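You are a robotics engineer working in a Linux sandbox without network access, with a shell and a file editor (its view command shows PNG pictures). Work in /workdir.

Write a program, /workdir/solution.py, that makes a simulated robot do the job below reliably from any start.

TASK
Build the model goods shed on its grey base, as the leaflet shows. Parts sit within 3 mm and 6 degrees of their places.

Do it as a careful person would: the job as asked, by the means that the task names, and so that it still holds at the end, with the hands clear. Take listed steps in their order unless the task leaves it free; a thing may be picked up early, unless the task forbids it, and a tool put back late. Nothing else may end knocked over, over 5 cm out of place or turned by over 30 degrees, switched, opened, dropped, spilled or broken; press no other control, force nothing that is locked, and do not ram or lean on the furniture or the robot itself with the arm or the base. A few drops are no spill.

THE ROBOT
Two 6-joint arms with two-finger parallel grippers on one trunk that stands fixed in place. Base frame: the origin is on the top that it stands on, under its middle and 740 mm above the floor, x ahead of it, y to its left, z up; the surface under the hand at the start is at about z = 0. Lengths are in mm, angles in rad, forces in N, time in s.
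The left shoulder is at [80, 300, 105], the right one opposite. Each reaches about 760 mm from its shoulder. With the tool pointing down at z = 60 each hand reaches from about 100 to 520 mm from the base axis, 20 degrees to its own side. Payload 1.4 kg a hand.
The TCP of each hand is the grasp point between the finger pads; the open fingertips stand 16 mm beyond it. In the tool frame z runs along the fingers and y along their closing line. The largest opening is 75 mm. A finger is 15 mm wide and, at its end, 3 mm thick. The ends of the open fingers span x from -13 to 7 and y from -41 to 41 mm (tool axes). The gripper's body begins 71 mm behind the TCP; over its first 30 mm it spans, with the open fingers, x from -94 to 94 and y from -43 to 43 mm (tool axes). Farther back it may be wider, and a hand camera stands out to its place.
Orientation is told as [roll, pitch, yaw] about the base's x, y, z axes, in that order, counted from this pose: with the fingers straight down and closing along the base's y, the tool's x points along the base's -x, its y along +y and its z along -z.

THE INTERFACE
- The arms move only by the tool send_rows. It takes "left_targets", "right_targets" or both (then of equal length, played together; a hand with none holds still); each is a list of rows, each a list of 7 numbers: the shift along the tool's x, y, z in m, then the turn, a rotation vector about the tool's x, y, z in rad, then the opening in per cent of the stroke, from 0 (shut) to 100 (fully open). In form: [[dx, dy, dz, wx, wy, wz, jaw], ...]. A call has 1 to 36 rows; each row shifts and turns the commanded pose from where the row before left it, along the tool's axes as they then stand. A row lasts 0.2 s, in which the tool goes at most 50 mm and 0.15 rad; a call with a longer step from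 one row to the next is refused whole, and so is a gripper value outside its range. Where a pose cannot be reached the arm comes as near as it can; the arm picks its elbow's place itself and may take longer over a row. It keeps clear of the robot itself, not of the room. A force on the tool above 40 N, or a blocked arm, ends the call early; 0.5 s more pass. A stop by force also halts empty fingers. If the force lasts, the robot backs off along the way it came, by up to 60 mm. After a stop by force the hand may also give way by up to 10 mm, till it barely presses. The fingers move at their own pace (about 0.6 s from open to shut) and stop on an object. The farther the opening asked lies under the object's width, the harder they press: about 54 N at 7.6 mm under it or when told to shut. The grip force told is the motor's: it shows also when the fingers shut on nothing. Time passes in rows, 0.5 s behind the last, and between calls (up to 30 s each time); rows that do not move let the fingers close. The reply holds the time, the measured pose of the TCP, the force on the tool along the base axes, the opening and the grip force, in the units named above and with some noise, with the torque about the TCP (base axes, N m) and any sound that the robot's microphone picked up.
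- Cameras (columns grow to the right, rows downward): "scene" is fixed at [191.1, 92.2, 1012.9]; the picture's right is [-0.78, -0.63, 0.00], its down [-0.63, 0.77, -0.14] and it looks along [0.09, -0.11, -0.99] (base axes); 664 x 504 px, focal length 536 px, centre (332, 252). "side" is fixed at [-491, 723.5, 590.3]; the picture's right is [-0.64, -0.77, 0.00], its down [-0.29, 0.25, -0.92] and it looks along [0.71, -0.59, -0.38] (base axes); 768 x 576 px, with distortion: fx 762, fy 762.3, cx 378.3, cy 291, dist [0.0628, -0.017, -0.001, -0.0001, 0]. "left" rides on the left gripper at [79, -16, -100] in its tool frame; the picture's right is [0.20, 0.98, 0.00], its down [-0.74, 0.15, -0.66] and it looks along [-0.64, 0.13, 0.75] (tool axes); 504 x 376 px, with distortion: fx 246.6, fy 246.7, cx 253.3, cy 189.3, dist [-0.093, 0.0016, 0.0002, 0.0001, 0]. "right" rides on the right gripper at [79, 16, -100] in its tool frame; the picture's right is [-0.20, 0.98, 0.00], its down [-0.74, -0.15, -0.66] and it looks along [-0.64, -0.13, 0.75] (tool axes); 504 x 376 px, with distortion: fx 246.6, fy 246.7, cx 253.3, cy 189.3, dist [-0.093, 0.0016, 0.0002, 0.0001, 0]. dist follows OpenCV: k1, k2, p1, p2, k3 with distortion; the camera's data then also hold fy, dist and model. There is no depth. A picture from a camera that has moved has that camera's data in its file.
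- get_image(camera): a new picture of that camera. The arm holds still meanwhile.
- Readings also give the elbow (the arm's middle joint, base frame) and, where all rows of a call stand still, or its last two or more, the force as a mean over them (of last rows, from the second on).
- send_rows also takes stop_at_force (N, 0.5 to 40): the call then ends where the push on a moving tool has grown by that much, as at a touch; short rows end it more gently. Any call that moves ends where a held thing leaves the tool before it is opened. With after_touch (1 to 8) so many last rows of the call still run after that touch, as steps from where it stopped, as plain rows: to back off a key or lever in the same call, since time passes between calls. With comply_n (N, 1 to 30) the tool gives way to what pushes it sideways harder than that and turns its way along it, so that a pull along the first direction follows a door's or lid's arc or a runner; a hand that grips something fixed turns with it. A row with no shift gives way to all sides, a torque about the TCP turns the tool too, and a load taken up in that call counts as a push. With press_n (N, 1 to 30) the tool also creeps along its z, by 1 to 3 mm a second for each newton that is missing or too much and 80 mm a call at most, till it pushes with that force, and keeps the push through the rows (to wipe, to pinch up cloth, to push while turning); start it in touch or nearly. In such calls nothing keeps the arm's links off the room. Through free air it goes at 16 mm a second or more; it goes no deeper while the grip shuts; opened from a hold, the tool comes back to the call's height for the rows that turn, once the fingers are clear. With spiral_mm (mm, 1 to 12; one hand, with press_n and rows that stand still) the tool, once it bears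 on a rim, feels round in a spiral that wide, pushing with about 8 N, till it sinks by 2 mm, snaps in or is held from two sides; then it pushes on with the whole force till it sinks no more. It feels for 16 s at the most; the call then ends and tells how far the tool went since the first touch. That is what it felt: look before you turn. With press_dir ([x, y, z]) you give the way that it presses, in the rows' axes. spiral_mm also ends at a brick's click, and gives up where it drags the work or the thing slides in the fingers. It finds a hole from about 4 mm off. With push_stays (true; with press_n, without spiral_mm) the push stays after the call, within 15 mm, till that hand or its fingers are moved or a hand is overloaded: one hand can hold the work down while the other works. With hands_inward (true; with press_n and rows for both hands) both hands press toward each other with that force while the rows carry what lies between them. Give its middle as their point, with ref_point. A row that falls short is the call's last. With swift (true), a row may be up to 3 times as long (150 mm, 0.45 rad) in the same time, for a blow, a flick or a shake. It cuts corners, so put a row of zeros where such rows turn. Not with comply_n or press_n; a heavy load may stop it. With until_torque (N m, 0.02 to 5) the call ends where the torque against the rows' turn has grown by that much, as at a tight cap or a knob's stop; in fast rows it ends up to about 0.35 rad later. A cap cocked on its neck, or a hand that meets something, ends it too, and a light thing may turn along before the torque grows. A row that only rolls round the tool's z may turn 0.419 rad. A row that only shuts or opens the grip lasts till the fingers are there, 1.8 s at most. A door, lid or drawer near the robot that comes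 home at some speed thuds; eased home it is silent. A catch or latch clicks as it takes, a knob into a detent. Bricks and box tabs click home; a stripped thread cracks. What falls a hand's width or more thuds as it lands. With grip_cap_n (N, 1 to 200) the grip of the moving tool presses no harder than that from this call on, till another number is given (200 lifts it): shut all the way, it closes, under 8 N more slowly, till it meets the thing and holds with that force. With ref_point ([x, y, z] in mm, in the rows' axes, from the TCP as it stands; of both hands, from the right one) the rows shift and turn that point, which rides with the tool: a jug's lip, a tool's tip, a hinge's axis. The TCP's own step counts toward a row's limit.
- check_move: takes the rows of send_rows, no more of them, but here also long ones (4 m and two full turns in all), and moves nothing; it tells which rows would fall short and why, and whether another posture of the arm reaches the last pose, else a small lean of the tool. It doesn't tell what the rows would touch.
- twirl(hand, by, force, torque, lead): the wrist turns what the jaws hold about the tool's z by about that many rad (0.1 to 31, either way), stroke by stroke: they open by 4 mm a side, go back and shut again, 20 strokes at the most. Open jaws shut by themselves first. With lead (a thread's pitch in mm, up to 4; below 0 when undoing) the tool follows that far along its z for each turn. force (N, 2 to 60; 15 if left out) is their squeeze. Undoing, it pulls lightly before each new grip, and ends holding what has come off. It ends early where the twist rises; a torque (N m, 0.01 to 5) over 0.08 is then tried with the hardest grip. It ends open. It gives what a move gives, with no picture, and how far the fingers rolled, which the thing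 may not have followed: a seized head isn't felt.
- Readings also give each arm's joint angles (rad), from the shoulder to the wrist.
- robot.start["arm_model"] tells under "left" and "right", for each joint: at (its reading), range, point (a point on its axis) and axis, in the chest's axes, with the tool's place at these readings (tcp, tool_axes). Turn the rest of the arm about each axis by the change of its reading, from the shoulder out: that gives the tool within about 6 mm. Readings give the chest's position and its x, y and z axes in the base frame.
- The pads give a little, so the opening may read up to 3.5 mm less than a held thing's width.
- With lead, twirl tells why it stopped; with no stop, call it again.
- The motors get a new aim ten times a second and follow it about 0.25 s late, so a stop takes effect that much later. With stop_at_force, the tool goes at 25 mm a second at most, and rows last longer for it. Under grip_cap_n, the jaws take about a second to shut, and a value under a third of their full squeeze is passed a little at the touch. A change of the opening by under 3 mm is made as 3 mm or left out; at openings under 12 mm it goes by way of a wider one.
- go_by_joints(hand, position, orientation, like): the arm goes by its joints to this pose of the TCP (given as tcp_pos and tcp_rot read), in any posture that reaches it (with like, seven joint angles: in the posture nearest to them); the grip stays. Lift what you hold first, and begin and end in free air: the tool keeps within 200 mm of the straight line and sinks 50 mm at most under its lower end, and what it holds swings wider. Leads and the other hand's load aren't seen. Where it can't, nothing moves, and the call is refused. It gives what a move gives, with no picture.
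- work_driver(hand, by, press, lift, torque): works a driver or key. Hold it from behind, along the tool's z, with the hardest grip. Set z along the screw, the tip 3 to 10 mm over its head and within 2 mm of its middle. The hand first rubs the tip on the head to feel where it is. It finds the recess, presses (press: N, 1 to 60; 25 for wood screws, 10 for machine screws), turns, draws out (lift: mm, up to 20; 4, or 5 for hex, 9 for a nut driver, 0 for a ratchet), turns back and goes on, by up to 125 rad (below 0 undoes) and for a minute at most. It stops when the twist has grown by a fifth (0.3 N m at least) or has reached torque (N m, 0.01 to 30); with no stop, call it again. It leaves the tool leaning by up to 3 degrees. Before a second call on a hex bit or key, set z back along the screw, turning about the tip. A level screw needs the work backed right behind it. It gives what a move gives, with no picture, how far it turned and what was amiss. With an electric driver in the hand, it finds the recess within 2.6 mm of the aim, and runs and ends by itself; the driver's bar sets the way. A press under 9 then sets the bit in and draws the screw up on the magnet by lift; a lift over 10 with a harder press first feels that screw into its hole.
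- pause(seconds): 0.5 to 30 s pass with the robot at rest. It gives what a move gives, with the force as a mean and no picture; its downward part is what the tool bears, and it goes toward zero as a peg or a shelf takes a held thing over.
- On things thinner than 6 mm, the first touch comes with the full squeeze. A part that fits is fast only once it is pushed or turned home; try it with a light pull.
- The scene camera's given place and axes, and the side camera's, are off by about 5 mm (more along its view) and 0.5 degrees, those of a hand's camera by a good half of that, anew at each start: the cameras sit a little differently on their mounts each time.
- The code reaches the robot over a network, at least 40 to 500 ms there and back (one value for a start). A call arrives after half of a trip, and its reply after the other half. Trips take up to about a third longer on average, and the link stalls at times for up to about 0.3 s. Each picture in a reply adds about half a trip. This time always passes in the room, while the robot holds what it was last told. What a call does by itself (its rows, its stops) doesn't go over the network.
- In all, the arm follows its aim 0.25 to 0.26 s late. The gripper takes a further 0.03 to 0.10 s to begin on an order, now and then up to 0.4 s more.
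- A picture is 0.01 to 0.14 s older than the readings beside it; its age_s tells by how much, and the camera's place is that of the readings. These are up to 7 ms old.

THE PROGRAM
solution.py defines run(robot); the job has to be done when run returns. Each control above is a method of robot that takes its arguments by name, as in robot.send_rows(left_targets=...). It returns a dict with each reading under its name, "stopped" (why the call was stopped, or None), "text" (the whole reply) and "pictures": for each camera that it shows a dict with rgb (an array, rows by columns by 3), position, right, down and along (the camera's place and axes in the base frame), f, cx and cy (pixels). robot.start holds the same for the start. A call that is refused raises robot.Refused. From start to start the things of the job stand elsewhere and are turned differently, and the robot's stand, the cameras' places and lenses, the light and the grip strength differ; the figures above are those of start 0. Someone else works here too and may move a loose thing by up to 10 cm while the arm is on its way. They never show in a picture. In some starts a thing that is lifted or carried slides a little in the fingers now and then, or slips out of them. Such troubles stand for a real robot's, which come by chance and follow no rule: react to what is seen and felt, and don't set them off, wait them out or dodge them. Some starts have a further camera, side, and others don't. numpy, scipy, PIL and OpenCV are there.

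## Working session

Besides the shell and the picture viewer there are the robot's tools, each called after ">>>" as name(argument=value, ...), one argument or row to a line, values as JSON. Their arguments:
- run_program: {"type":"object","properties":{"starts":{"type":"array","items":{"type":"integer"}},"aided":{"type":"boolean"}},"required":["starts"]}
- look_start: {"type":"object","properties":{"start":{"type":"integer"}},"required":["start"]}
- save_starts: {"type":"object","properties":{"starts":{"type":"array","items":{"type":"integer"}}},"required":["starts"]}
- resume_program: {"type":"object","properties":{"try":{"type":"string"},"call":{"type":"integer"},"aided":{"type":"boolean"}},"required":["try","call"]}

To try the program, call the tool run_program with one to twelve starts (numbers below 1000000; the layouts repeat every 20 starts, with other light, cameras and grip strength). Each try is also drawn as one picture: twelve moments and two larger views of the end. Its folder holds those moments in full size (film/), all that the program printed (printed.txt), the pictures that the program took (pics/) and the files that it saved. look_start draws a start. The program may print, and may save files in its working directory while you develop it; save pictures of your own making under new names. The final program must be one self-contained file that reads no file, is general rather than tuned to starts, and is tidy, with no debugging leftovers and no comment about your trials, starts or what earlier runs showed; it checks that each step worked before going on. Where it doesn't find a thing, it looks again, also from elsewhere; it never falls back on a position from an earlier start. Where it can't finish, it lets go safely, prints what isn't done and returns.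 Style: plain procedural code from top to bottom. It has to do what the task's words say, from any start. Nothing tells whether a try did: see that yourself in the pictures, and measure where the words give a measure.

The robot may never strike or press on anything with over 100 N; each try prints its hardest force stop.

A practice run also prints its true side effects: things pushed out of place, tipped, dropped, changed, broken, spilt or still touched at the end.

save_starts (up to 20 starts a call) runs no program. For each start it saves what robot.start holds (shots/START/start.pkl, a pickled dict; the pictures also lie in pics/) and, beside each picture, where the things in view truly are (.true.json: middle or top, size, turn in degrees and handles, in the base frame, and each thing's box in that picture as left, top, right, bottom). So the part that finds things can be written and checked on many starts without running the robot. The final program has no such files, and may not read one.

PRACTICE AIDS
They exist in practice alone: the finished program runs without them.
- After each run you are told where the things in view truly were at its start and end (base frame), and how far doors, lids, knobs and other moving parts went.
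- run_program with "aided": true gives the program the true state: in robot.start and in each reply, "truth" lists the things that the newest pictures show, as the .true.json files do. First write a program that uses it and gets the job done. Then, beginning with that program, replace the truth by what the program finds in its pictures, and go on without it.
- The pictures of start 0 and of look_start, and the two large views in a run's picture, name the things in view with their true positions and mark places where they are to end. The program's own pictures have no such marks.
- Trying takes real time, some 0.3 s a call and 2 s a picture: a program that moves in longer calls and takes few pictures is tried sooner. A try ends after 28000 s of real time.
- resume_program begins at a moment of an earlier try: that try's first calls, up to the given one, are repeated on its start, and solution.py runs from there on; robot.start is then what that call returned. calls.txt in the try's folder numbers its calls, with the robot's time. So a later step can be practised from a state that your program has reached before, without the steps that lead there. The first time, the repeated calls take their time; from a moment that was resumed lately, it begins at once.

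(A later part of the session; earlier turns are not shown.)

```bash
cd /workdir/dev/src; cat g_plan.py h_find.py h_gone.py
```

```text
# ---------------------------------------------------------------- keeping clear

def finger_balls():
    """Balls (x, y, z, radius) that fill the finger on the +y side, with its pad at y = 0."""
    heights, backs, thicknesses = np.array(FINGER_SECTIONS[::-1])[:, [0, 2, 4]].T
    balls = []
    for z in (13.5, 8, 1, -7, -16, -27, -40, -55, -72):
        radius = max(np.interp(z, heights, thicknesses) / 2, 2.0)
        front, back = 7.5 - radius, np.interp(z, heights, backs) + 0.7 * radius
        count = int((front - back) / max(8.0, 1.6 * radius)) + 2
        balls += [(x, radius, z, radius) for x in np.linspace(back, front, count)]
    return np.array(balls)


FINGER_BALLS = finger_balls()
BODY_BALLS = np.array([(x, y, -80, 22) for x in (-72, -44, -14) for y in (-25, 0, 25)]
                      + [(x, -6 - x / 8, -122 + x / 8, 8) for x in range(0, 70, 13)]
                      + [(-44, 0, -125, 32), (-44, 0, -166, 34), (85, -17, -109, 19)])
LINK_BALLS = [np.array(balls, float) for balls in (
    [(0, 0, z, 42) for z in (90, 150, 210, 264)],
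    [(-30, 0, z, 40) for z in (40, 100, 160, 220)],
    [(0, 0, WRIST, 42), (0, 0, 35, 36), (62, 0, 18, 40)])]
FIXTURES = {}


def hand_balls(hand, openings):
    fingers = np.concatenate([FINGER_BALLS + (0, opening / 2, 0, 0) for opening in openings])
    return np.concatenate([fingers, fingers * (1, -1, 1, 1), BODY_BALLS * (1, HANDS[hand], 1, 1)])


def moved_hull(planes, T):
    normals = planes[:, :3] @ T[:3, :3].T
    return np.c_[normals, planes[:, 3] - normals @ T[:3, 3]]


def hulls_of(names):
    return [moved_hull(planes, where(name)) for name in names for planes in FRAMES[name]["form"]["hulls"]]


def obstacles(hand, skip=()):
    """The planes of the convex hulls that this arm must keep clear of, apart from these things. The table comes first."""
    fixed = [hull for name, hulls in FIXTURES.items() if name != hand for hull in hulls]
    return fixed + hulls_of([name for name in scenery() if name not in ("mat", *skip)])


def gaps(centres, radii, hulls):
    """For each set of balls, the least gap to these hulls."""
    points = centres.reshape(-1, 3).T.astype(np.float32)
    least = np.full(points.shape[1], 1e3, np.float32)
    for planes in hulls:
        planes = planes.astype(np.float32)
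        least = np.minimum(least, (planes[:, :3] @ points + planes[:, 3:]).max(0))
    return (least.reshape(centres.shape[:-1]) - radii).min(-1, initial=1e3)


def arm_balls(hand, q, balls):
    """The centres, at each of these joint angles, and the radii of these balls on the tool and of those on the links."""
    *arm, tool = [where(hand + " foot") @ T for T in links(q)]
    centres = [apply(T, some[:, :3]) for T, some in zip([tool @ FRAMES[hand]["T"], *arm], [balls, *LINK_BALLS])]
    return np.concatenate(centres, -2), np.concatenate([balls, *LINK_BALLS])[:, 3]


def clearance(hand, q, openings, hulls, load=None):
    """The least gap, at each of these joint angles, between the room and the arm with its load,
    which is given as points in the tool's axes."""
    balls = hand_balls(hand, openings)
    if load is not None:
        balls = np.concatenate([np.c_[load, np.zeros(len(load))], balls])
    centres, radii = arm_balls(hand, q, balls)
    body = slice(len(balls) - len(BODY_BALLS), len(balls))
    upper_arm = centres[..., None, len(balls):len(balls) + 4, :]
    own = (length(centres[..., body, None, :] - upper_arm).min(-1) - radii[body]).min(-1) - 50
    beyond_shoulder = np.arange(len(radii)) != len(balls)
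    return np.minimum(own, gaps(centres[..., beyond_shoulder, :], radii[beyond_shoulder], hulls))


def load_of(hand):
    name = ARMS[hand]["held"]
    return apply(where(name, hand), FRAMES[name]["form"]["outline"]) if name else None


def route(hand, goal):
    """Joint angles to pass on the way to the goal, high enough to clear the room; None if none do."""
    start, hulls, load = ARMS[hand]["q"], obstacles(hand), load_of(hand)
    openings = [max(ARMS[hand]["opening"], ARMS[hand]["jaw"])]
    ends = clearance(hand, np.array([start, goal]), openings, hulls, load)
    raised = [(a, b) for a in (0, 0.12, 0.25, 0.45) for b in (0, 0.12, 0.25, 0.45)]
    vias = np.array([start, goal]) - np.array(raised)[..., None] * (0, 1, 0, 0, 0, 0)
    best = None
    for _ in range(6):
        corners = np.concatenate([np.tile(start, (len(vias), 1, 1)), vias, np.tile(goal, (len(vias), 1, 1))], 1)
        q = np.concatenate([np.linspace(corners[:, k], corners[:, k + 1], count, axis=1) for k, count in enumerate((8, 30, 8))], 1)
        way = np.cumsum(length(np.diff(q, axis=1, prepend=q[:, :1]) * (1, 1, 1, 0.6, 0.6, 0.3)), 1) * 330
        wanted = np.minimum(ends[0] + 0.25 * way, ends[1] + 0.25 * (way[:, -1:] - way)) - 2
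        lack = (np.minimum(wanted, 25.0) - clearance(hand, q, openings, hulls, load)).max(1)
        cost = way[:, -1] + 60 * np.maximum(lack, 0) + 1e4 * (room_in_joints(hand, vias).min(1) < -0.03)
        k = cost.argmin()
        if best is None or cost[k] < best[0]:
            best = cost[k], lack[k], vias[k]
        if best[1] <= 1:
            break
        vias = best[2] + RANDOM.normal(size=(24, 2, 6)) * (0.12, 0.15, 0.2, 0.2, 0.1, 0.2) * RANDOM.uniform(0.2, 1.5, (24, 1, 1))
    if load is not None: say("  carry", ARMS[hand]["held"], np.array([apply(where(hand + " foot") @ links(q)[3], load)[:, 2].min() for q in (start, *best[2], goal)]).round(), round(best[1]))
    return [*best[2], goal] if best[1] < 8 else None


def pass_through(robot, hand, goal):
    """Brings the arm to these joint angles, clear of the room; a move that ends early is planned anew."""
    for _ in range(3):
        set_aim(robot, hand)
        path = None if np.isnan(goal).any() else route(hand, goal)
        if path is not None and follow(robot, hand, np.repeat(path, (2, 2, 1), axis=0)):
            return True
    return False


def park(robot, hand, heading=2.3):
    """Raises the arm and swings it out by this angle to its side, where it is out of the way."""
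    parked = np.array([heading * HANDS[hand], -0.1, 1.4, 1.3, 0.0, 0.0])
    return np.abs(ARMS[hand]["q"] - parked).max() < 0.2 or pass_through(robot, hand, parked)


def travel(robot, hand, goal):
    return all(park(robot, other) for other in HANDS if other != hand) and pass_through(robot, hand, goal)


def enter_fixtures(scene_camera):
    """The table, the arms' columns and the trunk with the pole that leans toward the fixed camera."""
    FIXTURES["table"] = [np.array([[0, 0, 1.0, -0.5]])]
    FIXTURES["trunk"] = [drum(52, (0, 110), "lead", sides=10)["planes"],
                         solid([(x + k * scene_camera[0], y + k * scene_camera[1], k * scene_camera[2])
                                for x in (-45, 45) for y in (-45, 45) for k in (0, 0.6)], "lead")["planes"]]
    FIXTURES["columns"] = [moved_hull(part["planes"], at(FOOT[0], FOOT[1] * side)) for side in HANDS.values()
                           for part in (drum(55, (0, 140), "lead", sides=10), block(70, 204, (0, 8), "lead"))]
    for hand in HANDS:
        FIXTURES[hand] = [moved_hull(drum(75, (0, 430), "lead", sides=10)["planes"], at(*foot_of(hand)[:2, 3]))]


# ---------------------------------------------------------------- finding things

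WORK_AREA = np.array([(0.0, -760.0), (660.0, 760.0)])
COLOUR_DOUBT = np.array([0.7, 0.28, 0.28], np.float32)


def mismatch(tones, wanted):
    """From 0 to about 2: how unlike these tones are."""
    return 0.5 * np.log1p(np.square((tones - wanted) / COLOUR_DOUBT).sum(-1))


def pixel_grid(low, high, stride):
    """The middles of the squares of stride by stride pixels, from the low square up to the high one."""
    return (np.stack(np.meshgrid(np.arange(low[0], high[0]), np.arange(low[1], high[1])), -1) + 0.5) * stride - 0.5


def exposed(colours, gain):
    """The tones that usual colours get in a picture with this gain for red, green and blue."""
    return tone(np.minimum((colours + 25.0) * gain - 25, 255)).astype(np.float32)


def colour_gain(rgb, choices):
    """The gain under which most pixels show their colour of one of the choices, and each choice shows."""
    def worth(gain):
        return sum(np.exp(-4 * mismatch(tone(rgb), exposed(colours, gain))).sum() ** 0.5 for colours in choices)

    best = max(np.concatenate([((rgb + 25) / (colours + 25))[::len(rgb) // 40 + 1] for colours in choices]), key=worth)
    for size in (0.06, 0.03):
        best = max([best, *best * np.exp(RANDOM.normal(0, size, (25, 1)) + RANDOM.normal(0, size / 4, (25, 3)))], key=worth)
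    return best


def compare(view, names, stride):
    """The picture's tones, how badly these things explain them, how high those stand there, and the colour gain."""
    C, size = where(view["camera"]), view["size"] // stride
    directions = rays(view, pixel_grid((0, 0), size, stride).reshape(-1, 2))
    depth, _, colours, _ = cast(C, directions, names)
    points = apply(C, directions * depth[:, None])
    rgb = cv2.resize(view["rgb"][:size[1] * stride, :size[0] * stride], size, interpolation=cv2.INTER_AREA)
    inside = np.flatnonzero(((points[:, :2] > WORK_AREA[0]) & (points[:, :2] < WORK_AREA[1])).all(1))
    some = RANDOM.choice(inside, 3000) if len(inside) else np.arange(len(points))
    choices = [colours[some]] if "mat" in names else [colours[some], np.array(PAINTS["mat"][0])]
    gain = colour_gain(rgb.reshape(-1, 3)[some], choices)
    tones = tone(rgb)
    return (tones, mismatch(tones, exposed(colours, gain).reshape(tones.shape)), points[:, 2].reshape(tones.shape[:2])), gain


def slide(view, name, compared, gain, stride, reach):
    """Slides the likeness of a thing over the picture by up to so many squares.

    Returns how much better, up to 1, it explains the picture at its best, and the shift on the table to there.
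    """
    C, names = where(view["camera"]), family(name)
    outline = np.concatenate([apply(where(other), FRAMES[other]["form"]["outline"]) for other in names])
    pixels = np.clip(project(view, apply(inverse(C), outline)), -0.2 * view["size"], 1.2 * view["size"]) / stride
    low, high = pixels.min(0).astype(int) - 5, pixels.max(0).astype(int) + 7
    grid = pixel_grid(low, high, stride)
    _, owner, colour, _ = cast(C, rays(view, grid.reshape(-1, 2)), names)
    inside = (owner >= 0).reshape(grid.shape[:2]).astype(np.float32)
    rim = cv2.dilate(inside, np.ones((11, 11))) - cv2.dilate(inside, np.ones((5, 5)))
    rows, columns = [np.arange(low[k] - reach, high[k] + reach) for k in (1, 0)]
    tones, miss, height = [image[np.ix_(rows.clip(0, len(image) - 1), columns.clip(0, image.shape[1] - 1))] for image in compared]
    shown = (height < outline[:, 2].max()) * np.outer(rows == rows.clip(0, len(compared[1]) - 1), columns == columns.clip(0, compared[1].shape[1] - 1))
    score = -(name != "leaflet") * 0.7 * cv2.matchTemplate(miss * shown, rim, cv2.TM_CCORR) / rim.sum()
    _, firsts, shade = np.unique(colour @ (1, 512, 512 ** 2) * (owner >= 0), return_index=True, return_inverse=True)
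    for k in range(1, len(firsts)):
        better = (miss - mismatch(tones, exposed(colour[firsts[k]], gain))) * shown
        score += cv2.matchTemplate(better, (shade == k).reshape(inside.shape).astype(np.float32), cv2.TM_CCORR) / inside.sum()
    _, best, _, spot = cv2.minMaxLoc(score)
    middle = outline.mean(0)
    way = C[:3, :3] @ rays(view, project(view, apply(inverse(C), [middle]))[0] + (np.array(spot) - reach) * stride)
    return best, C[:3, 3] + way * (middle[2] - C[2, 3]) / way[2] - middle


def candidates(view, name, span, area):
    """The poses, with scores and the best first, in which the picture may show a thing that stands
    upright within this area, turned by up to this angle either way."""
    frame, C, kept = FRAMES[name], where(view["camera"]), FRAMES[name]["T"]
    size = (frame["form"]["high"] - frame["form"]["low"])[:2]
    pixel = C[2, 3] / view["focal"][0]
    stride, cell = int(np.sqrt(size.prod()) / pixel / 35) + 1, 0.09 * C[2, 3] + 0.1 * size.max()
    others = [other for other in things() if other not in family(name)]
    compared, gain = compare(view, others, stride)
    taken = hulls_of(set(others) - {"mat"}) + FIXTURES["trunk"] + FIXTURES["columns"]
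    cells = np.stack(np.meshgrid(*[np.linspace(a, b, int((b - a) / cell) * 2 + 3)[1::2] for a, b in area.T], 0), -1).reshape(-1, 3)
    seen = apply(inverse(C), cells)
    cells = cells[(seen[:, 2] > 0.5 * length(seen)) & (np.abs(project(view, seen) / view["size"] - 0.5) < 0.56).all(1)]

    def attempt(T, reach):
        frame["T"] = T
        score, shift = slide(view, name, compared, gain, stride, int(reach / pixel / stride) + 1)
        T = at(*shift) @ T
        free = score > 0 and (T[:2, 3] > area[0]).all() and (T[:2, 3] < area[1]).all() and gaps(apply(T, [frame["form"]["outline"].mean(0)]), 0, taken) > 0
        return score if free else -1.0, T

    step = 30 * DEG * min(1.0, (size.min() / size.max()) ** 0.5 * 1.2)
    yaws = np.linspace(-span, span, 2 * int(2 * span / step) + 3)[1::2]
    found = [max((attempt(at(*middle, yaw), 0.75 * cell) for yaw in yaws), key=first) for middle in cells]
    found = sorted(found, key=first, reverse=True)[:4]
    for turned in (0.33 * step, 0.11 * step):
        found = [max((attempt(pose(rotation((0, 0, k * turned)) @ T[:3, :3], T[:3, 3]), 0.15 * cell) for k in (-1, 0, 1)), key=first)
                 for _, T in found]
    frame["T"] = kept
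    return sorted(found, key=first, reverse=True)


def first(pair):
    return pair[0]


# ---------------------------------------------------------------- finding a thing that has been moved or has fallen

CUBE_TURNS = pose(Rotation.create_group("O").as_matrix())
GRID = 2.0
FIRST_VIEWS = {}


def clue(view, name):
    """Adds to a picture how much better than the map each paint of a missing thing explains each spot of it.
    What the fixed camera has shown from the start counts for less."""
    stride = 1 if view["camera"] == "scene camera" else 2
    (tones, miss, height), gain = compare(view, [other for other in things() if name not in lineage(other)], stride)
    miss, better = cv2.erode(miss, np.ones((3, 3))), np.zeros((len(PAINTS), *miss.shape), np.float32)
    for paint in np.unique(skin_of(name)[:, 6]).astype(int):
        better[paint, 1:-1, 1:-1] = (miss - mismatch(tones, exposed(PAINT_COLOURS[paint, :, None, None], gain)).min(0))[1:-1, 1:-1]
    if stride == 1:
        change = cv2.blur(mismatch(tones, tone(FIRST_VIEWS["scene"]["rgb"])), (3, 3))
        better = np.minimum(better, better * (0.3 + 2 * change))
    return {**view, "pose": where(view["camera"]), "stride": stride, "better": better, "height": height}


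def skin_of(name):
    """Points on a thing and all that is on it, in its own axes, with their normals and paints."""
    skins = [(where(other, name), frame["form"]["skin"]) for other, frame in FRAMES.items() if frame["form"] and name in lineage(other)]
    return np.concatenate([np.c_[apply(T, skin[:, :3]), skin[:, 3:6] @ T[:3, :3].T, skin[:, 6]] for T, skin in skins])


def support_for(view, points, paints):
    """How strongly a clue speaks for these paints at these points; 0 where they are hidden."""
    pixels = (project(view, apply(inverse(view["pose"]), points)) + 0.5) / view["stride"]
    columns, rows = np.moveaxis(np.clip(pixels, 0, np.array(view["height"].shape[::-1]) - 1).astype(int), -1, 0)
    return view["better"][paints, rows, columns] * (view["height"][rows, columns] < points[..., 2] + 3)


def relief(name, area):
    """The points of a grid over this area, at the height of what stands there besides this thing."""
    grid = np.stack(np.meshgrid(*[np.arange(low, high, GRID) for low, high in area.T], indexing="ij"), -1)
    directions = np.c_[grid.reshape(-1, 2) / 1e5, np.full(grid.size // 2, -1.0)]
    depth = cast(at(z=1e5), directions, [other for other in scenery() if not {name, "leaflet"} & set(lineage(other))])[0]
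    return np.dstack([grid, cv2.erode((1e5 - depth).reshape(grid.shape[:2]), np.ones((3, 3)))])


def likelihood(points, last, searched):
    """From 0 to 1: a thing is likeliest to be near where it was last, clear of the robot, and not where it was sought in vain."""
    chance = (gaps(points[..., None, :], 0, FIXTURES["trunk"] + FIXTURES["columns"]) > 20) / (1 + (length(points[..., :2] - last[:2]) / 250) ** 2)
    for place in searched:
        chance *= 1 - 0.4 * np.exp(-(length(points[..., :2] - place[:2]) / 30) ** 2)
    return chance


def resting_poses(clues, name, area, last, searched):
    """The few poses, with scores and the best first, in which a thing lies in this area so that it explains the clues."""
    ground, skin = relief(name, area), RANDOM.permutation(skin_of(name))[:300]
    middle, size = skin[:, :3].mean(0), length(np.ptp(skin[:, :3], axis=0))
    leaning = np.array([1.0, 1.0, 0.0]) * (name in STEPS)
    turns = CUBE_TURNS[(CUBE_TURNS[:, 2, 2] > 0.5) | (name in STEPS)]

    def lay(poses, count):
        """Lets poses of the thing's middle down onto the ground, and scores them by so many points."""
        points = apply(poses, skin[:count, :3] - middle)
        cells = np.clip((points[..., :2] - area[0]) / GRID + 0.5, 0, np.array(ground.shape[:2]) - 1).astype(int)
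        lift = (ground[cells[..., 0], cells[..., 1], 2] - points[..., 2]).max(-1)
        points[..., 2] += lift[..., None]
        poses[..., 2, 3] += lift
        normals, total = skin[:count, 3:6] @ np.swapaxes(poses[..., :3, :3], -1, -2), 0
        for view in clues:
            facing = np.maximum((normals * unit(view["pose"][:3, 3] - points)).sum(-1), 0)
            total += 4 * (facing * support_for(view, points, skin[:count, 6].astype(int))).mean(-1)
        return total * likelihood(poses[..., :3, 3], last, searched)

    def shaken(poses, shift, angle):
        sizes = RANDOM.random((len(poses), 1)) * (RANDOM.random((len(poses), 5)) < 0.6)
        turned = Rotation.from_rotvec(RANDOM.normal(0, angle, (len(poses), 3)) * sizes[:, 2:] * (leaning + (0, 0, 1))).as_matrix()
        return pose(turned @ poses[:, :3, :3], poses[:, :3, 3] + np.c_[RANDOM.normal(0, shift, (len(poses), 2)) * sizes[:, :2], 0 * sizes[:, 0]])

    def climb(poses, widths, count):
        for width in widths:
            tries = shaken(np.repeat(poses, 24, axis=0), width * size / 8, width * 0.5).reshape(-1, 24, 4, 4)
            tries[:, 0] = poses
            scores = lay(tries, count)
            poses = tries[np.arange(len(tries)), scores.argmax(1)]
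        order = np.argsort(-scores.max(1))
        return poses[order], scores.max(1)[order]

    spots = (ground + (0, 0, 5)).reshape(-1, 3)
    heat = sum(support_for(view, spots, np.unique(skin[:, 6:], axis=0).astype(int)).max(0) for view in clues)
    heat = cv2.GaussianBlur(np.maximum(heat, 1e-3).reshape(ground.shape[:2]), (0, 0), size / 8 / GRID).ravel()
    heat = (heat * likelihood(spots, last, searched)) ** 4
    spots = RANDOM.choice(spots, 8000, p=heat / heat.sum())
    poses = shaken(at(*spots.T, RANDOM.uniform(-np.pi, np.pi, len(spots))) @ RANDOM.choice(turns, len(spots)), size / 8, 0.4)
    poses, _ = climb(poses[np.argsort(-lay(poses, 80))[:60]], (1, 1, 1, 0.7, 0.7, 0.5, 0.5), 120)
    poses, scores = climb(np.concatenate([poses[:8], poses[0] @ turns]), (0.7, 0.7, 0.5, 0.5, 0.35, 0.35, 0.2, 0.2, 0.1, 0.1), 300)
    found = []
    for score, T in zip(scores, poses @ at(*-middle)):
        if all(np.trace((inverse(other) @ T @ symmetries(name)).T).max() < 3.5 for _, other in found):
            found.append((score, T))
    return found[:4]
```

```bash
cd /workdir/dev/src; cat h_look.py i_grasp.py
```

```text
# ---------------------------------------------------------------- looking

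# How far each loose thing must be turned each way to show all its looks, in degrees.
YAW_SPANS = {"base": 180, "roof": 180, "beam": 90, "chimney": 45, "barrel": 0, "vent": 90, "pot": 0,
             "post rack": 90, "wall rack": 180, "mat": 5, "leaflet": 10}
TWINS = {"base": 180, "roof": 180, "vent": 90}  # turned by this, they look much the same from afar
ROUGHLY, TUMBLED = spread(6, 6, 0.3, 0.05, 0.05, 4), spread(2.5, 2.5, 2.5, 5, 5, 5)
CREEP, SLID = spread(0.15, 0.02, 0.3, 0.05, 0.2, 0.05), spread(1.5, 0, 2.5, 0, 5, 0)


def picture(robot, camera):
    return make_view(camera + " camera", robot.get_image(camera=camera)["pictures"][camera])


def share_of(shown, names):
    """The share of the edges of these things that a fit has found; 0 if hardly any are in view."""
    counts, shares = np.array([shown.get(name, (0, 0)) for name in names], float).reshape(-1, 2).T
    return counts @ shares / counts.sum() if counts.sum() >= 14 else 0.0


def confirm(view, names):
    """Fits these things to the picture and keeps the fit if their edges show. Things that
    spoil it are left out and count as unsure from then on. Returns the things that show."""
    before = remember()
    shown = fit(view, names) if names else {}
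    missed = [name for name, (count, share) in shown.items() if count >= 40 and share < 0.2]
    rest = [name for name in names if name not in missed]
    if missed and share_of(shown, rest) > 0.4:
        recall(before)
        shown = fit(view, rest)
    if share_of(shown, rest) <= 0.4:
        recall(before)
        return []
    for name in missed:
        FRAMES[name]["sure"] = False
    return [name for name in rest if share_of(shown, [name]) > 0.4]


def spot(view, name, cov, enough):
    """Seeks a thing, with all that is on it, round its mapped pose and that of its twin. True if enough of its edges show."""
    before, results = remember(), []
    for twin in {0, TWINS.get(name, 0)}:
        FRAMES[name]["T"] = FRAMES[name]["T"] @ turn("z", twin * DEG)
        loosen(name, cov)
        fit(view, family(name))
        results.append((share_of(fit(view, family(name)), family(name)), remember()))
        recall(before)
    share, best = max(results, key=first)
    say("  share", name, round(share, 2))
    if share > enough:
        recall(best)
        for other in family(name):
            FRAMES[other]["sure"] = True
    return share > enough


def check_grip(view, hand):
    """Fits the held part where it has been in the fingers or, if that is clearly better, where it may have slid to."""
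    held, grip, before = ARMS[hand]["held"], hand + " grip", remember()
    results = [(0.3, before)]
    for slid in (0, -4, 3, 7, 11, 15):
        FRAMES[grip]["T"] = FRAMES[grip]["T"] @ at(*where(grip)[2, :3] * -slid)
        loosen(grip, SLID if slid else CREEP)
        fit(view, [held])
        if not slid:
            results.append((agreement(view, held), remember()))
        elif length(offset(before[1][grip]["T"], FRAMES[grip]["T"])[:3]) > 2.8:
            results.append((agreement(view, held) - max(0.05, 0.22 * (1 - results[1][0])), remember()))
        recall(before)
    recall(max(results, key=first)[1])
    say("  NOTE slid" if max(results, key=first)[0] > max(results[1][0], 0.3) else "  grip shares", np.array([r[0] for r in results[1:]]), six(offset(before[1][grip]["T"], FRAMES[grip]["T"])))


def look(robot, hand, name=None, may_hide=False):
    """Takes a picture and corrects the map by it. True unless it fails to show this thing where it is mapped."""
    view, held = picture(robot, hand), ARMS[hand]["held"]
    if held:
        check_grip(view, hand)
    shown = confirm(view, [other for other in scenery() if FRAMES[other]["sure"]])
    if not name or FRAMES[name]["sure"] and set(shown) & set(family(name)):
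        return True
    if may_hide and len(expected_edges(view, family(name))["index"]) < 40:
        return True
    FRAMES[name]["sure"] = False
    if FRAMES[name]["parent"] or held or lean_of(where(name)) > 4 * DEG:
        return spot(view, name, 0.05 * ROUGHLY if FRAMES[name]["parent"] or held else 0.2 * TUMBLED, 0.45)
    return spot(view, name, ROUGHLY, 0.65)


def viewpoint(points, names, earlier):
    """A hand and joint angles from which its camera has these points, and many edges of these things,
    in view, from another side than in these earlier camera poses."""
    middle, size = points.mean(0), length(np.ptp(points, axis=0))
    count, best = 600, []
    for hand in HANDS:
        tilt, aside = RANDOM.normal(-5, 15, count) * DEG, RANDOM.normal(0, 8, count) * DEG
        farther = 1 + 0.8 * RANDOM.random(count) ** 2
        T = turn("z", RANDOM.uniform(-np.pi, np.pi, count)) @ turn("x", aside) @ turn("y", tilt) @ DOWN
        sight = unit(RANDOM.normal((0, -0.33, 1), (0.12, 0.06, 0), (count, 3))) * ((150 + 0.35 * size) * farther)[:, None]
        T[:, :3, 3] = middle - apply(T @ FRAMES[hand + " camera"]["T"], sight[:, None])[:, 0]
        q = joints_at(hand, T)
        usable = np.flatnonzero(room_in_joints(hand, q) > 0.05)
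        if not len(usable):
            continue
        margin = 15 + 2 * min(doubt(hand)[2], 12)
        usable = usable[clearance(hand, q[usable], [STROKE], obstacles(hand), load_of(hand)) > margin]
        cost = 3 * farther + np.abs(tilt) + np.abs(aside) + 0.15 * length(np.nan_to_num(q) - ARMS[hand]["q"])
        for C in earlier:
            sides = unit((T @ FRAMES[hand + " camera"]["T"])[:, :3, 3] - middle)
            cost += 3 * np.exp(-np.square(length(sides - unit(C[:3, 3] - middle)) / 0.7))
        for k in usable[np.argsort(cost[usable])[:12]]:
            put("lookout", T[k] @ FRAMES[hand + " camera"]["T"], np.zeros((6, 6)))
            edges = len(expected_edges({**FIRST_VIEWS[hand], "camera": "lookout"}, names)["index"]) if names else 0
            best.append((cost[k] - 2.5 * np.log(edges + 5), hand, q[k]))
    return min(best, key=first)[1:] if best else None


def face(robot, name, earlier, margin=0.0):
    """Brings a hand's camera before a thing, with this margin round it. Returns the hand, or None."""
    points = apply(where(name), FRAMES[name]["form"]["outline"])
    chosen = viewpoint(np.concatenate([points - (margin, margin, 0), points + (margin, margin, 0)]), family(name), earlier)
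    if chosen:
        ARMS[chosen[0]]["jaw"] = STROKE
    return chosen[0] if chosen and travel(robot, *chosen) else None


def inspect(robot, name):
    """Looks at a thing from near by, and if need be from elsewhere. True if it is where it is mapped."""
    earlier = []
    for _ in range(2):
        hand = face(robot, name, earlier)
        if hand and look(robot, hand, name):
            return True
        earlier += [where(hand + " camera")] if hand else []
    return False


def seek(view, name, area):
    """Maps an upright thing where the fixed camera's picture shows it best, if it does."""
    put(name, at(*area.mean(0)), ROUGHLY, None, FORMS[kind_of(name)])
    score, T = candidates(view, name, YAW_SPANS[name] * DEG, area)[0]
    FRAMES[name].update({"T": T} if score > 0 else {"absent": True})
    return score > 0


def round_the_mat():
    return np.clip(where("mat")[:2, 3] + [(-500, -400), (300, 400)], *WORK_AREA)


def fixed_view(robot, heading):
    for hand in HANDS:
        park(robot, hand, heading)
    return picture(robot, "scene")


def overview(robot, ahead=None):
    """The fixed camera's picture with the arms parked. What they hide is filled in from a picture with the arms ahead."""
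    ahead, view = ahead or fixed_view(robot, 0.0), fixed_view(robot, 2.3)
    hidden = np.zeros(view["rgb"].shape[:2], np.uint8)
    for hand, arm in ARMS.items():
        centres, radii = arm_balls(hand, arm["q"], hand_balls(hand, [STROKE]))
        seen = apply(inverse(where(view["camera"])), centres)
        for pixel, radius in zip(project(view, seen), (radii + 15) * view["focal"][0] / seen[:, 2]):
            cv2.circle(hidden, pixel.astype(int).tolist(), int(radius), 1, -1)
    return {**view, "rgb": np.where(hidden[..., None], ahead["rgb"], view["rgb"])}


def judge(views, name, poses):
    """Fits a thing to these pictures from each of these poses and keeps the best fit, if it shows well in two of them."""
    before, results = remember(), [(0.0, None)]
    for T in poses:
        put(name, T, TUMBLED if name in STEPS else ROUGHLY)
        shares = [share_of(fit(view, family(name)), family(name)) for view in 2 * views][len(views):]
        say("  judged", T[:3, 3], T[:3, 2], np.array(shares), np.array([agreement(view, name) for view in views]))
        if sorted(shares)[-2] > 0.55:
            results.append((sum(agreement(view, name) for view in views), remember()))
        recall(before)
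    if len(results) > 1:
        recall(max(results, key=first)[1])
        FRAMES[name]["sure"] = True
    return len(results) > 1


def locate(robot, name):
    """Makes sure where a thing is. If it is not where it is mapped, looks again and again, from
    other sides, at the place where the pictures so far make it likeliest to be."""
    absent = FRAMES[name]["absent"]
    if not absent and inspect(robot, name):
        return True
    last, area, views, searched = where(name), round_the_mat(), [], []
    put(name, last, TUMBLED)
    FRAMES[name]["absent"] = True
    clues = [clue(overview(robot), name)]
    for count in range(12):
        found = resting_poses(clues, name, area, last[:3, 3], searched)
        say("  found", name, [(round(float(score), 2), T[:3, 3].round(), T[:3, 2]) for score, T in found])
        FRAMES[name].update(T=found[0][1], absent=False)
        if len(views) > 1 and judge(views[-3:], name, [T for score, T in found if score > 0.6 * found[0][0]] + [last]):
            return True
        if views:
            searched.append(apply(where(name), skin_of(name)[:, :3]).mean(0))
        if found[0][0] < 0.1:
            FRAMES[name]["T"] = at(*np.clip(last[:2, 3] + RANDOM.normal(0, 25 * count, 2), *area))
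        hand = face(robot, name, [view["pose"] for view in clues[1:]], 0 if views and found[0][0] > 0.5 else 50)
        FRAMES[name]["absent"] = True
        if hand:
            view = picture(robot, hand)
            confirm(view, [other for other in scenery() if FRAMES[other]["sure"]])
            clues.append(clue(view, name))
            views.append({**view, "camera": f"lookout {len(views) % 3}"})
            put(views[-1]["camera"], np.eye(4), np.zeros((6, 6)), view["camera"])
            hang(views[-1]["camera"], None)
    FRAMES[name].update(T=last, absent=absent)
    return False


def enter_kit():
    """The mat with the two racks on it, and the parts that stand in those."""
    put("mat", np.eye(4), ROUGHLY, None, FORMS["mat"])
    for rack, place in (("post rack", at(-98, -225)), ("wall rack", at(-53, 225))):
        put(rack, place, spread(2, 2, 0.3, 0.05, 0.05, 0.7), "mat", FORMS[rack])
    for name, (rack, place) in RACKED.items():
        put(name, place, spread(0.4, 0.4, 0.1, 0.3, 0.2, 0.6), rack, FORMS[kind_of(name)])


def beside_the_mat():
    """Hulls for other people's work on either side of the mat: low things, tall things and leaflets."""
    parts = [(360, block(340, 800, (0, 35), "lead")), (405, block(340, 800, (0, 110), "lead")),
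             (450, plate([(155, 0), (310, 270), (410, 0)], 800, "lead"))]
    return [moved_hull(part["planes"], where("mat") @ at(y=side * (gap + 400))) for gap, part in parts for side in (-1, 1)]


def survey(robot):
    """Maps the work area from the fixed camera; returns whether the kit is there."""
    pictures = robot.start["pictures"]
    enter_arms(robot.start)
    enter_fixtures(pictures["scene"]["position"])
    put("scene camera", camera_pose(pictures["scene"]), np.zeros((6, 6)))
    FIXTURES["unknown"] = [box((150, 900), (-900, 900), (0, 100), "lead")["planes"]]
    for hand in HANDS:
        FIRST_VIEWS[hand] = make_view(hand + " camera", pictures[hand])
        confirm(FIRST_VIEWS[hand], [f"{hand} finger {side}" for side in FINGERS])
        set_aim(robot, hand)
    view = FIRST_VIEWS["scene"] = overview(robot, make_view("scene camera", pictures["scene"]))
    enter_kit()
    if not seek(view, "mat", WORK_AREA + [(200, 300), (-200, -300)]):
        return False
    seek(view, "leaflet", where("mat")[:2, 3] + [(60, -150), (220, 150)])
    FIXTURES["unknown"] = beside_the_mat()
    for name in LOOSE:
        seek(view, name, round_the_mat())
    return True


# ---------------------------------------------------------------- choosing a grasp

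# Where the pads may press each kind of part: the point, the turn that takes the part's y axis to
# their closing line, the part's width there, and how far beyond the TCP that point may lie.
ON_Y, ON_X, ON_MINUS_Y = turn("z", np.array([0, 90, 180]) * DEG)
PANEL_EDGES = [((0, 0, z), ON_X, 58.8, (12, 15, 18)) for z in (30, 45)]
PANEL_HOLDS = [((x, 0, z), ON_Y, 5.5, (0, 8)) for x in (-8, 0, 8) for z in (44, 48, 53)] + PANEL_EDGES
GABLE_HOLDS = ([((x, 0, z), ON_Y, 5.5, (0,)) for x in (-8, 0, 8) for z in (42, 54, 66)]
               + [((0, 0, z), ON_X, 70.8, (12, 15, 18)) for z in (35, 55)])
HOLDS = {
    "post": [((0, 0, 57), ON_Y, 16, (0, 9, 12)), ((0, 0, 45), ON_Y, 16, (9, 12))],
    "plain": PANEL_HOLDS, "window": PANEL_HOLDS, "gable": GABLE_HOLDS, "partition": GABLE_HOLDS,
    "door": [((x, 0, z), ON_Y, width, depths) for x in (-8, 0, 8) for z, width, depths in ((45, 11.4, (0, 8)), (55, 5.5, (9,)))] + PANEL_EDGES,
    "beam": [((x, 0, 7.5), way, width, (9.5, 11.5, 13.5)) for x in (-68, -42, -34, -26, 26, 34, 42, 68)
             for way, width in ((ON_Y, 10), (turn("x", 90 * DEG), 15))],
    "roof": [((50, 0, 46), ON_MINUS_Y, 27.8, (5, 8)), ((-47, 0, 46), ON_Y, 21.8, (6.5, 9)),
             *[((x, 0, 46), ON_MINUS_Y if x > 0 else ON_Y, 12, (9, 11)) for x in (-25, -10, 10, 25)],
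             *[((x, 46 * side, 8.6), turn("x", 55 * side * DEG) @ way, 4, (8,))
               for x in (-35, 0, 35) for side in (-1, 1) for way in (ON_Y, ON_MINUS_Y)]],
    "chimney": [((0, 0, 36), ON_Y, 21.8, (-8, 0, 7, 10))],
    "vent": [((0, 0, 23), way, width, (0, 4, 9, 12)) for way, width in ((ON_Y, 17), (ON_X, 24.8))],
    "barrel": [((x, 0, 22), ON_Y, 21.4, (0, 5, 9)) for x in (-2.5, 0, 2.5)],
    "pot": [((0, 0, 19), ON_Y, 13.3, (3, 6, 9)), ((0, 0, 14), ON_Y, 13.3, (11, 13))],
}
# A fallen part is laid down flat for a new grasp, but these two are let go leaning by so many degrees, so far
# above the table, and then tip upright.
TIPS = {"beam": (27, 9), "roof": (40, 3)}
PAD = np.array([(x, 0, z) for x in np.linspace(-4, 7, 6) for z in np.linspace(-12, 13, 18)])
JAW_ROOM = 15.0  # by how much the fingers open wider than the part


def grasps(name):
    """The poses of the TCP on a part in which a hand touches it with the pads alone, the part's
    width at each, and how firm each is: the more of the pads it covers, the firmer."""
    found, form = [], FRAMES[name]["form"]
    tilts = turn("y", np.arange(-180, 180, 10) * DEG) @ DOWN
    for point, way, width, depths in HOLDS[kind_of(name)]:
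        balls = np.concatenate([hand_balls(hand, [width + 2]) for hand in HANDS])
        for depth in depths:
            poses = at(*point) @ way @ tilts @ at(z=-depth)
            poses = poses[gaps(apply(poses, balls[:, :3]), balls[:, 3], form["pieces"]) > 0]
            covered = (gaps(apply(poses, PAD)[:, :, None], 0, form["hulls"]) < 0).mean(1) ** 0.5
            found += [(T, width, share * (1 - length(point[:2]) / 600)) for T, share in zip(poses, covered)]
    poses, widths, firmness = map(np.array, zip(*found))
    return poses, widths, firmness / firmness.max()


def headroom(name, T, grasp):
    """How far the hand must rise from this grasp to be clear above the part in pose T."""
    top = apply(T, FRAMES[name]["form"]["outline"])[..., 2].max(-1)
    return top + 28 - (T @ grasp)[..., 2, 3]


def ease(hand, name, T, poses, widths, entry=None):
    """From 0 to 1, for each turn of the part that looks the same and each grasp: how well the hand
    takes the part from pose T or, given the depth of its seat, sets it there."""
    poses = symmetries(name)[:, None] @ poses
    worth, tools, hulls = np.zeros(poses.shape[:2]), T @ poses, obstacles(hand, family(name))
    middle = apply(T, FRAMES[name]["form"]["outline"]).mean(0) + (0, 0, (entry or 0) + 5)
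    downward = (tools[..., 2, 2] < 0.05) & (np.abs(tools[..., 2, 0]) < 0.92) & (np.abs(tools[..., 2, 1]) < (2 if name in TIPS else 0.45))
    for width in np.unique(widths):
        some = np.nonzero(downward & (widths == width))
        heights = (np.full(len(some[0]), entry + 10) if entry else headroom(name, T, poses[some]))[:, None] * (0, 0.2, 0.5, 1)
        q = joints_at(hand, at(z=heights, yaw=0 * heights) @ tools[some][:, None])
        openings = width, min(width + JAW_ROOM, STROKE)
        clear = np.interp(room_in_joints(hand, q).min(-1), (0.01, 0.02, 0.05, 0.1), (0, 0.45, 0.7, 1))
        clear[clear > 0] *= np.interp(clearance(hand, q[clear > 0, 0], openings, hulls[:1]), (-2.5, -1, 1, 5), (0, 0.4, 0.75, 1))
        clear[clear > 0] *= np.interp(clearance(hand, q[clear > 0], openings, hulls[1:]).min(1), (-7, -1, 1, 3, 8), (0, 0.03, 0.3, 0.65, 1))
        upright = np.exp(-(np.arcsin(-tools[some][:, 2, 0]) - 5 * DEG) ** 2)
        sight = np.linspace((tools[some] @ FRAMES[hand + " camera"]["T"])[:, :3, 3], middle, 14, axis=1)[:, :-2]
        seen = np.interp(gaps(sight, 0, hulls), (-3, 3), (0.65, 1)) if entry else 1
        worth[some] = clear * upright * seen
    return worth


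def spare_places(name):
    """Places (support, pose on it, depth) where a part can be put down for a new grasp: free places
    in its rack, and free spots on the table, where it stands up or, if it has fallen over, lies."""
    form, hulls = FRAMES[name]["form"], obstacles(None, family(name))[1:]
    places = [(rack, place, 10) for other, (rack, place) in RACKED.items()
              if name in RACKED and rack == RACKED[name][0] and (other == name or FRAMES[other]["parent"] == "base")
              and FRAMES[other]["form"]["high"][0] >= form["high"][0]]
    filling = np.concatenate([form["outline"], (form["outline"] + form["outline"].mean(0)) / 2])
    for lean, height in [(0, 0)] + [TIPS.get(name, (90, 0))] * int(lean_of(where(name)) > 30 * DEG):
        spots = RANDOM.uniform(*np.clip(round_the_mat(), (130, -900), (500, 900)), (3000, 2))
        poses = at(*spots.T, yaw=RANDOM.uniform(-np.pi, np.pi, len(spots))) @ turn("x", RANDOM.choice((-lean, lean), len(spots)) * DEG)
        poses[:, 2, 3] = height - apply(poses[0], form["outline"])[:, 2].min()
        free, count = gaps(apply(poses, filling), 0, hulls), 40 if lean else 5 + 50 // len(symmetries(name))
        places += [(None, poses[k], 8) for k in np.argsort(-np.minimum(free, 25), kind="stable")[:count] if free[k] > 8]
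    return places


def pose_of(place):
    return where(place[0]) @ place[1] if place[0] else place[1]


def steadiness(name, place):
    """Less than 1 where a wall would stand free on its edge."""
    return 0.5 if name in RACK_SLOTS and not place[0] and lean_of(place[1]) < 45 * DEG else 1.0


def plan_move(name, goal):
    """The best next move of a part toward its goal: the hand, the grasp, the part's width there and the
    place to bring it to, which is a spare one if no grasp serves both for taking it and for the goal."""
    poses, widths, firmness = grasps(name)

    def eases(T, entry=None):
        return np.array([ease(hand, name, T, poses, widths, entry) for hand in HANDS])

    def link(start, end):
        """How well each hand and grasp serves for a move, given its ease at either end."""
        low, high = np.sort([start.max(1), end.max(1)], 0)
        return low * (0.8 + 0.2 * high) * firmness

    def through(start, stop):
        """The worth of the way to the goal by a stop: that of its worst move, and less for each extra move."""
        worth = link(start, stop["in"]).max()
        return stop["share"] * min(worth, stop["onward"]) * max(worth, stop["onward"]) ** 0.2

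    here, stops = eases(where(name)), [{"place": goal, "in": eases(pose_of(goal), goal[2]), "share": 1.0, "onward": 1.0}]
    wanted = 0.3 * min(link(end, end).max() for end in (here, stops[0]["in"]))
    for place in [] if through(here, stops[0]) >= wanted else spare_places(name):
        out = eases(pose_of(place))
        stops.append({"place": place, "in": eases(pose_of(place), place[2]), "out": out,
                      "share": 0.5 * steadiness(name, place), "onward": through(out, stops[0])})
        if through(here, stops[-1]) > 1.4 * wanted:
            break
    for stop in stops[1:]:
        stop["onward"] = max(through(stop["out"], other) for other in stops)
    stop = max(stops, key=lambda stop: through(here, stop))
    side, k = np.unravel_index(link(here, stop["in"]).argmax(), (len(HANDS), len(poses)))
    before, after = symmetries(name)[[here[side, :, k].argmax(), stop["in"][side, :, k].argmax()]]
    support, T, entry = stop["place"]
    move = list(HANDS)[side], before @ poses[k], widths[k], (support, T @ after @ inverse(before), entry)
    say("STEP", name, move[0], round(through(here, stop), 2), "tilt", round(np.arcsin(-(where(name) @ move[1])[2, 0]) / DEG), move[1][:3, 3], move[2], round(firmness[k], 2), move[3][0], move[3][1][:3, 3], round(lean_of(T) / DEG))
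    return move if through(here, stop) > 0 else None


def spare_place(hand, name):
    """The best place to put down the part that this hand holds."""
    grasp, width = where(hand, name)[None], np.array([ARMS[hand]["width"]])
    worths = [(worth * steadiness(name, place), (place[0], place[1] @ turned, place[2])) for place in spare_places(name)
              for worth, turned in zip(ease(hand, name, pose_of(place), grasp, width, place[2])[:, 0], symmetries(name))]
    return max(worths, key=first)[1]
```

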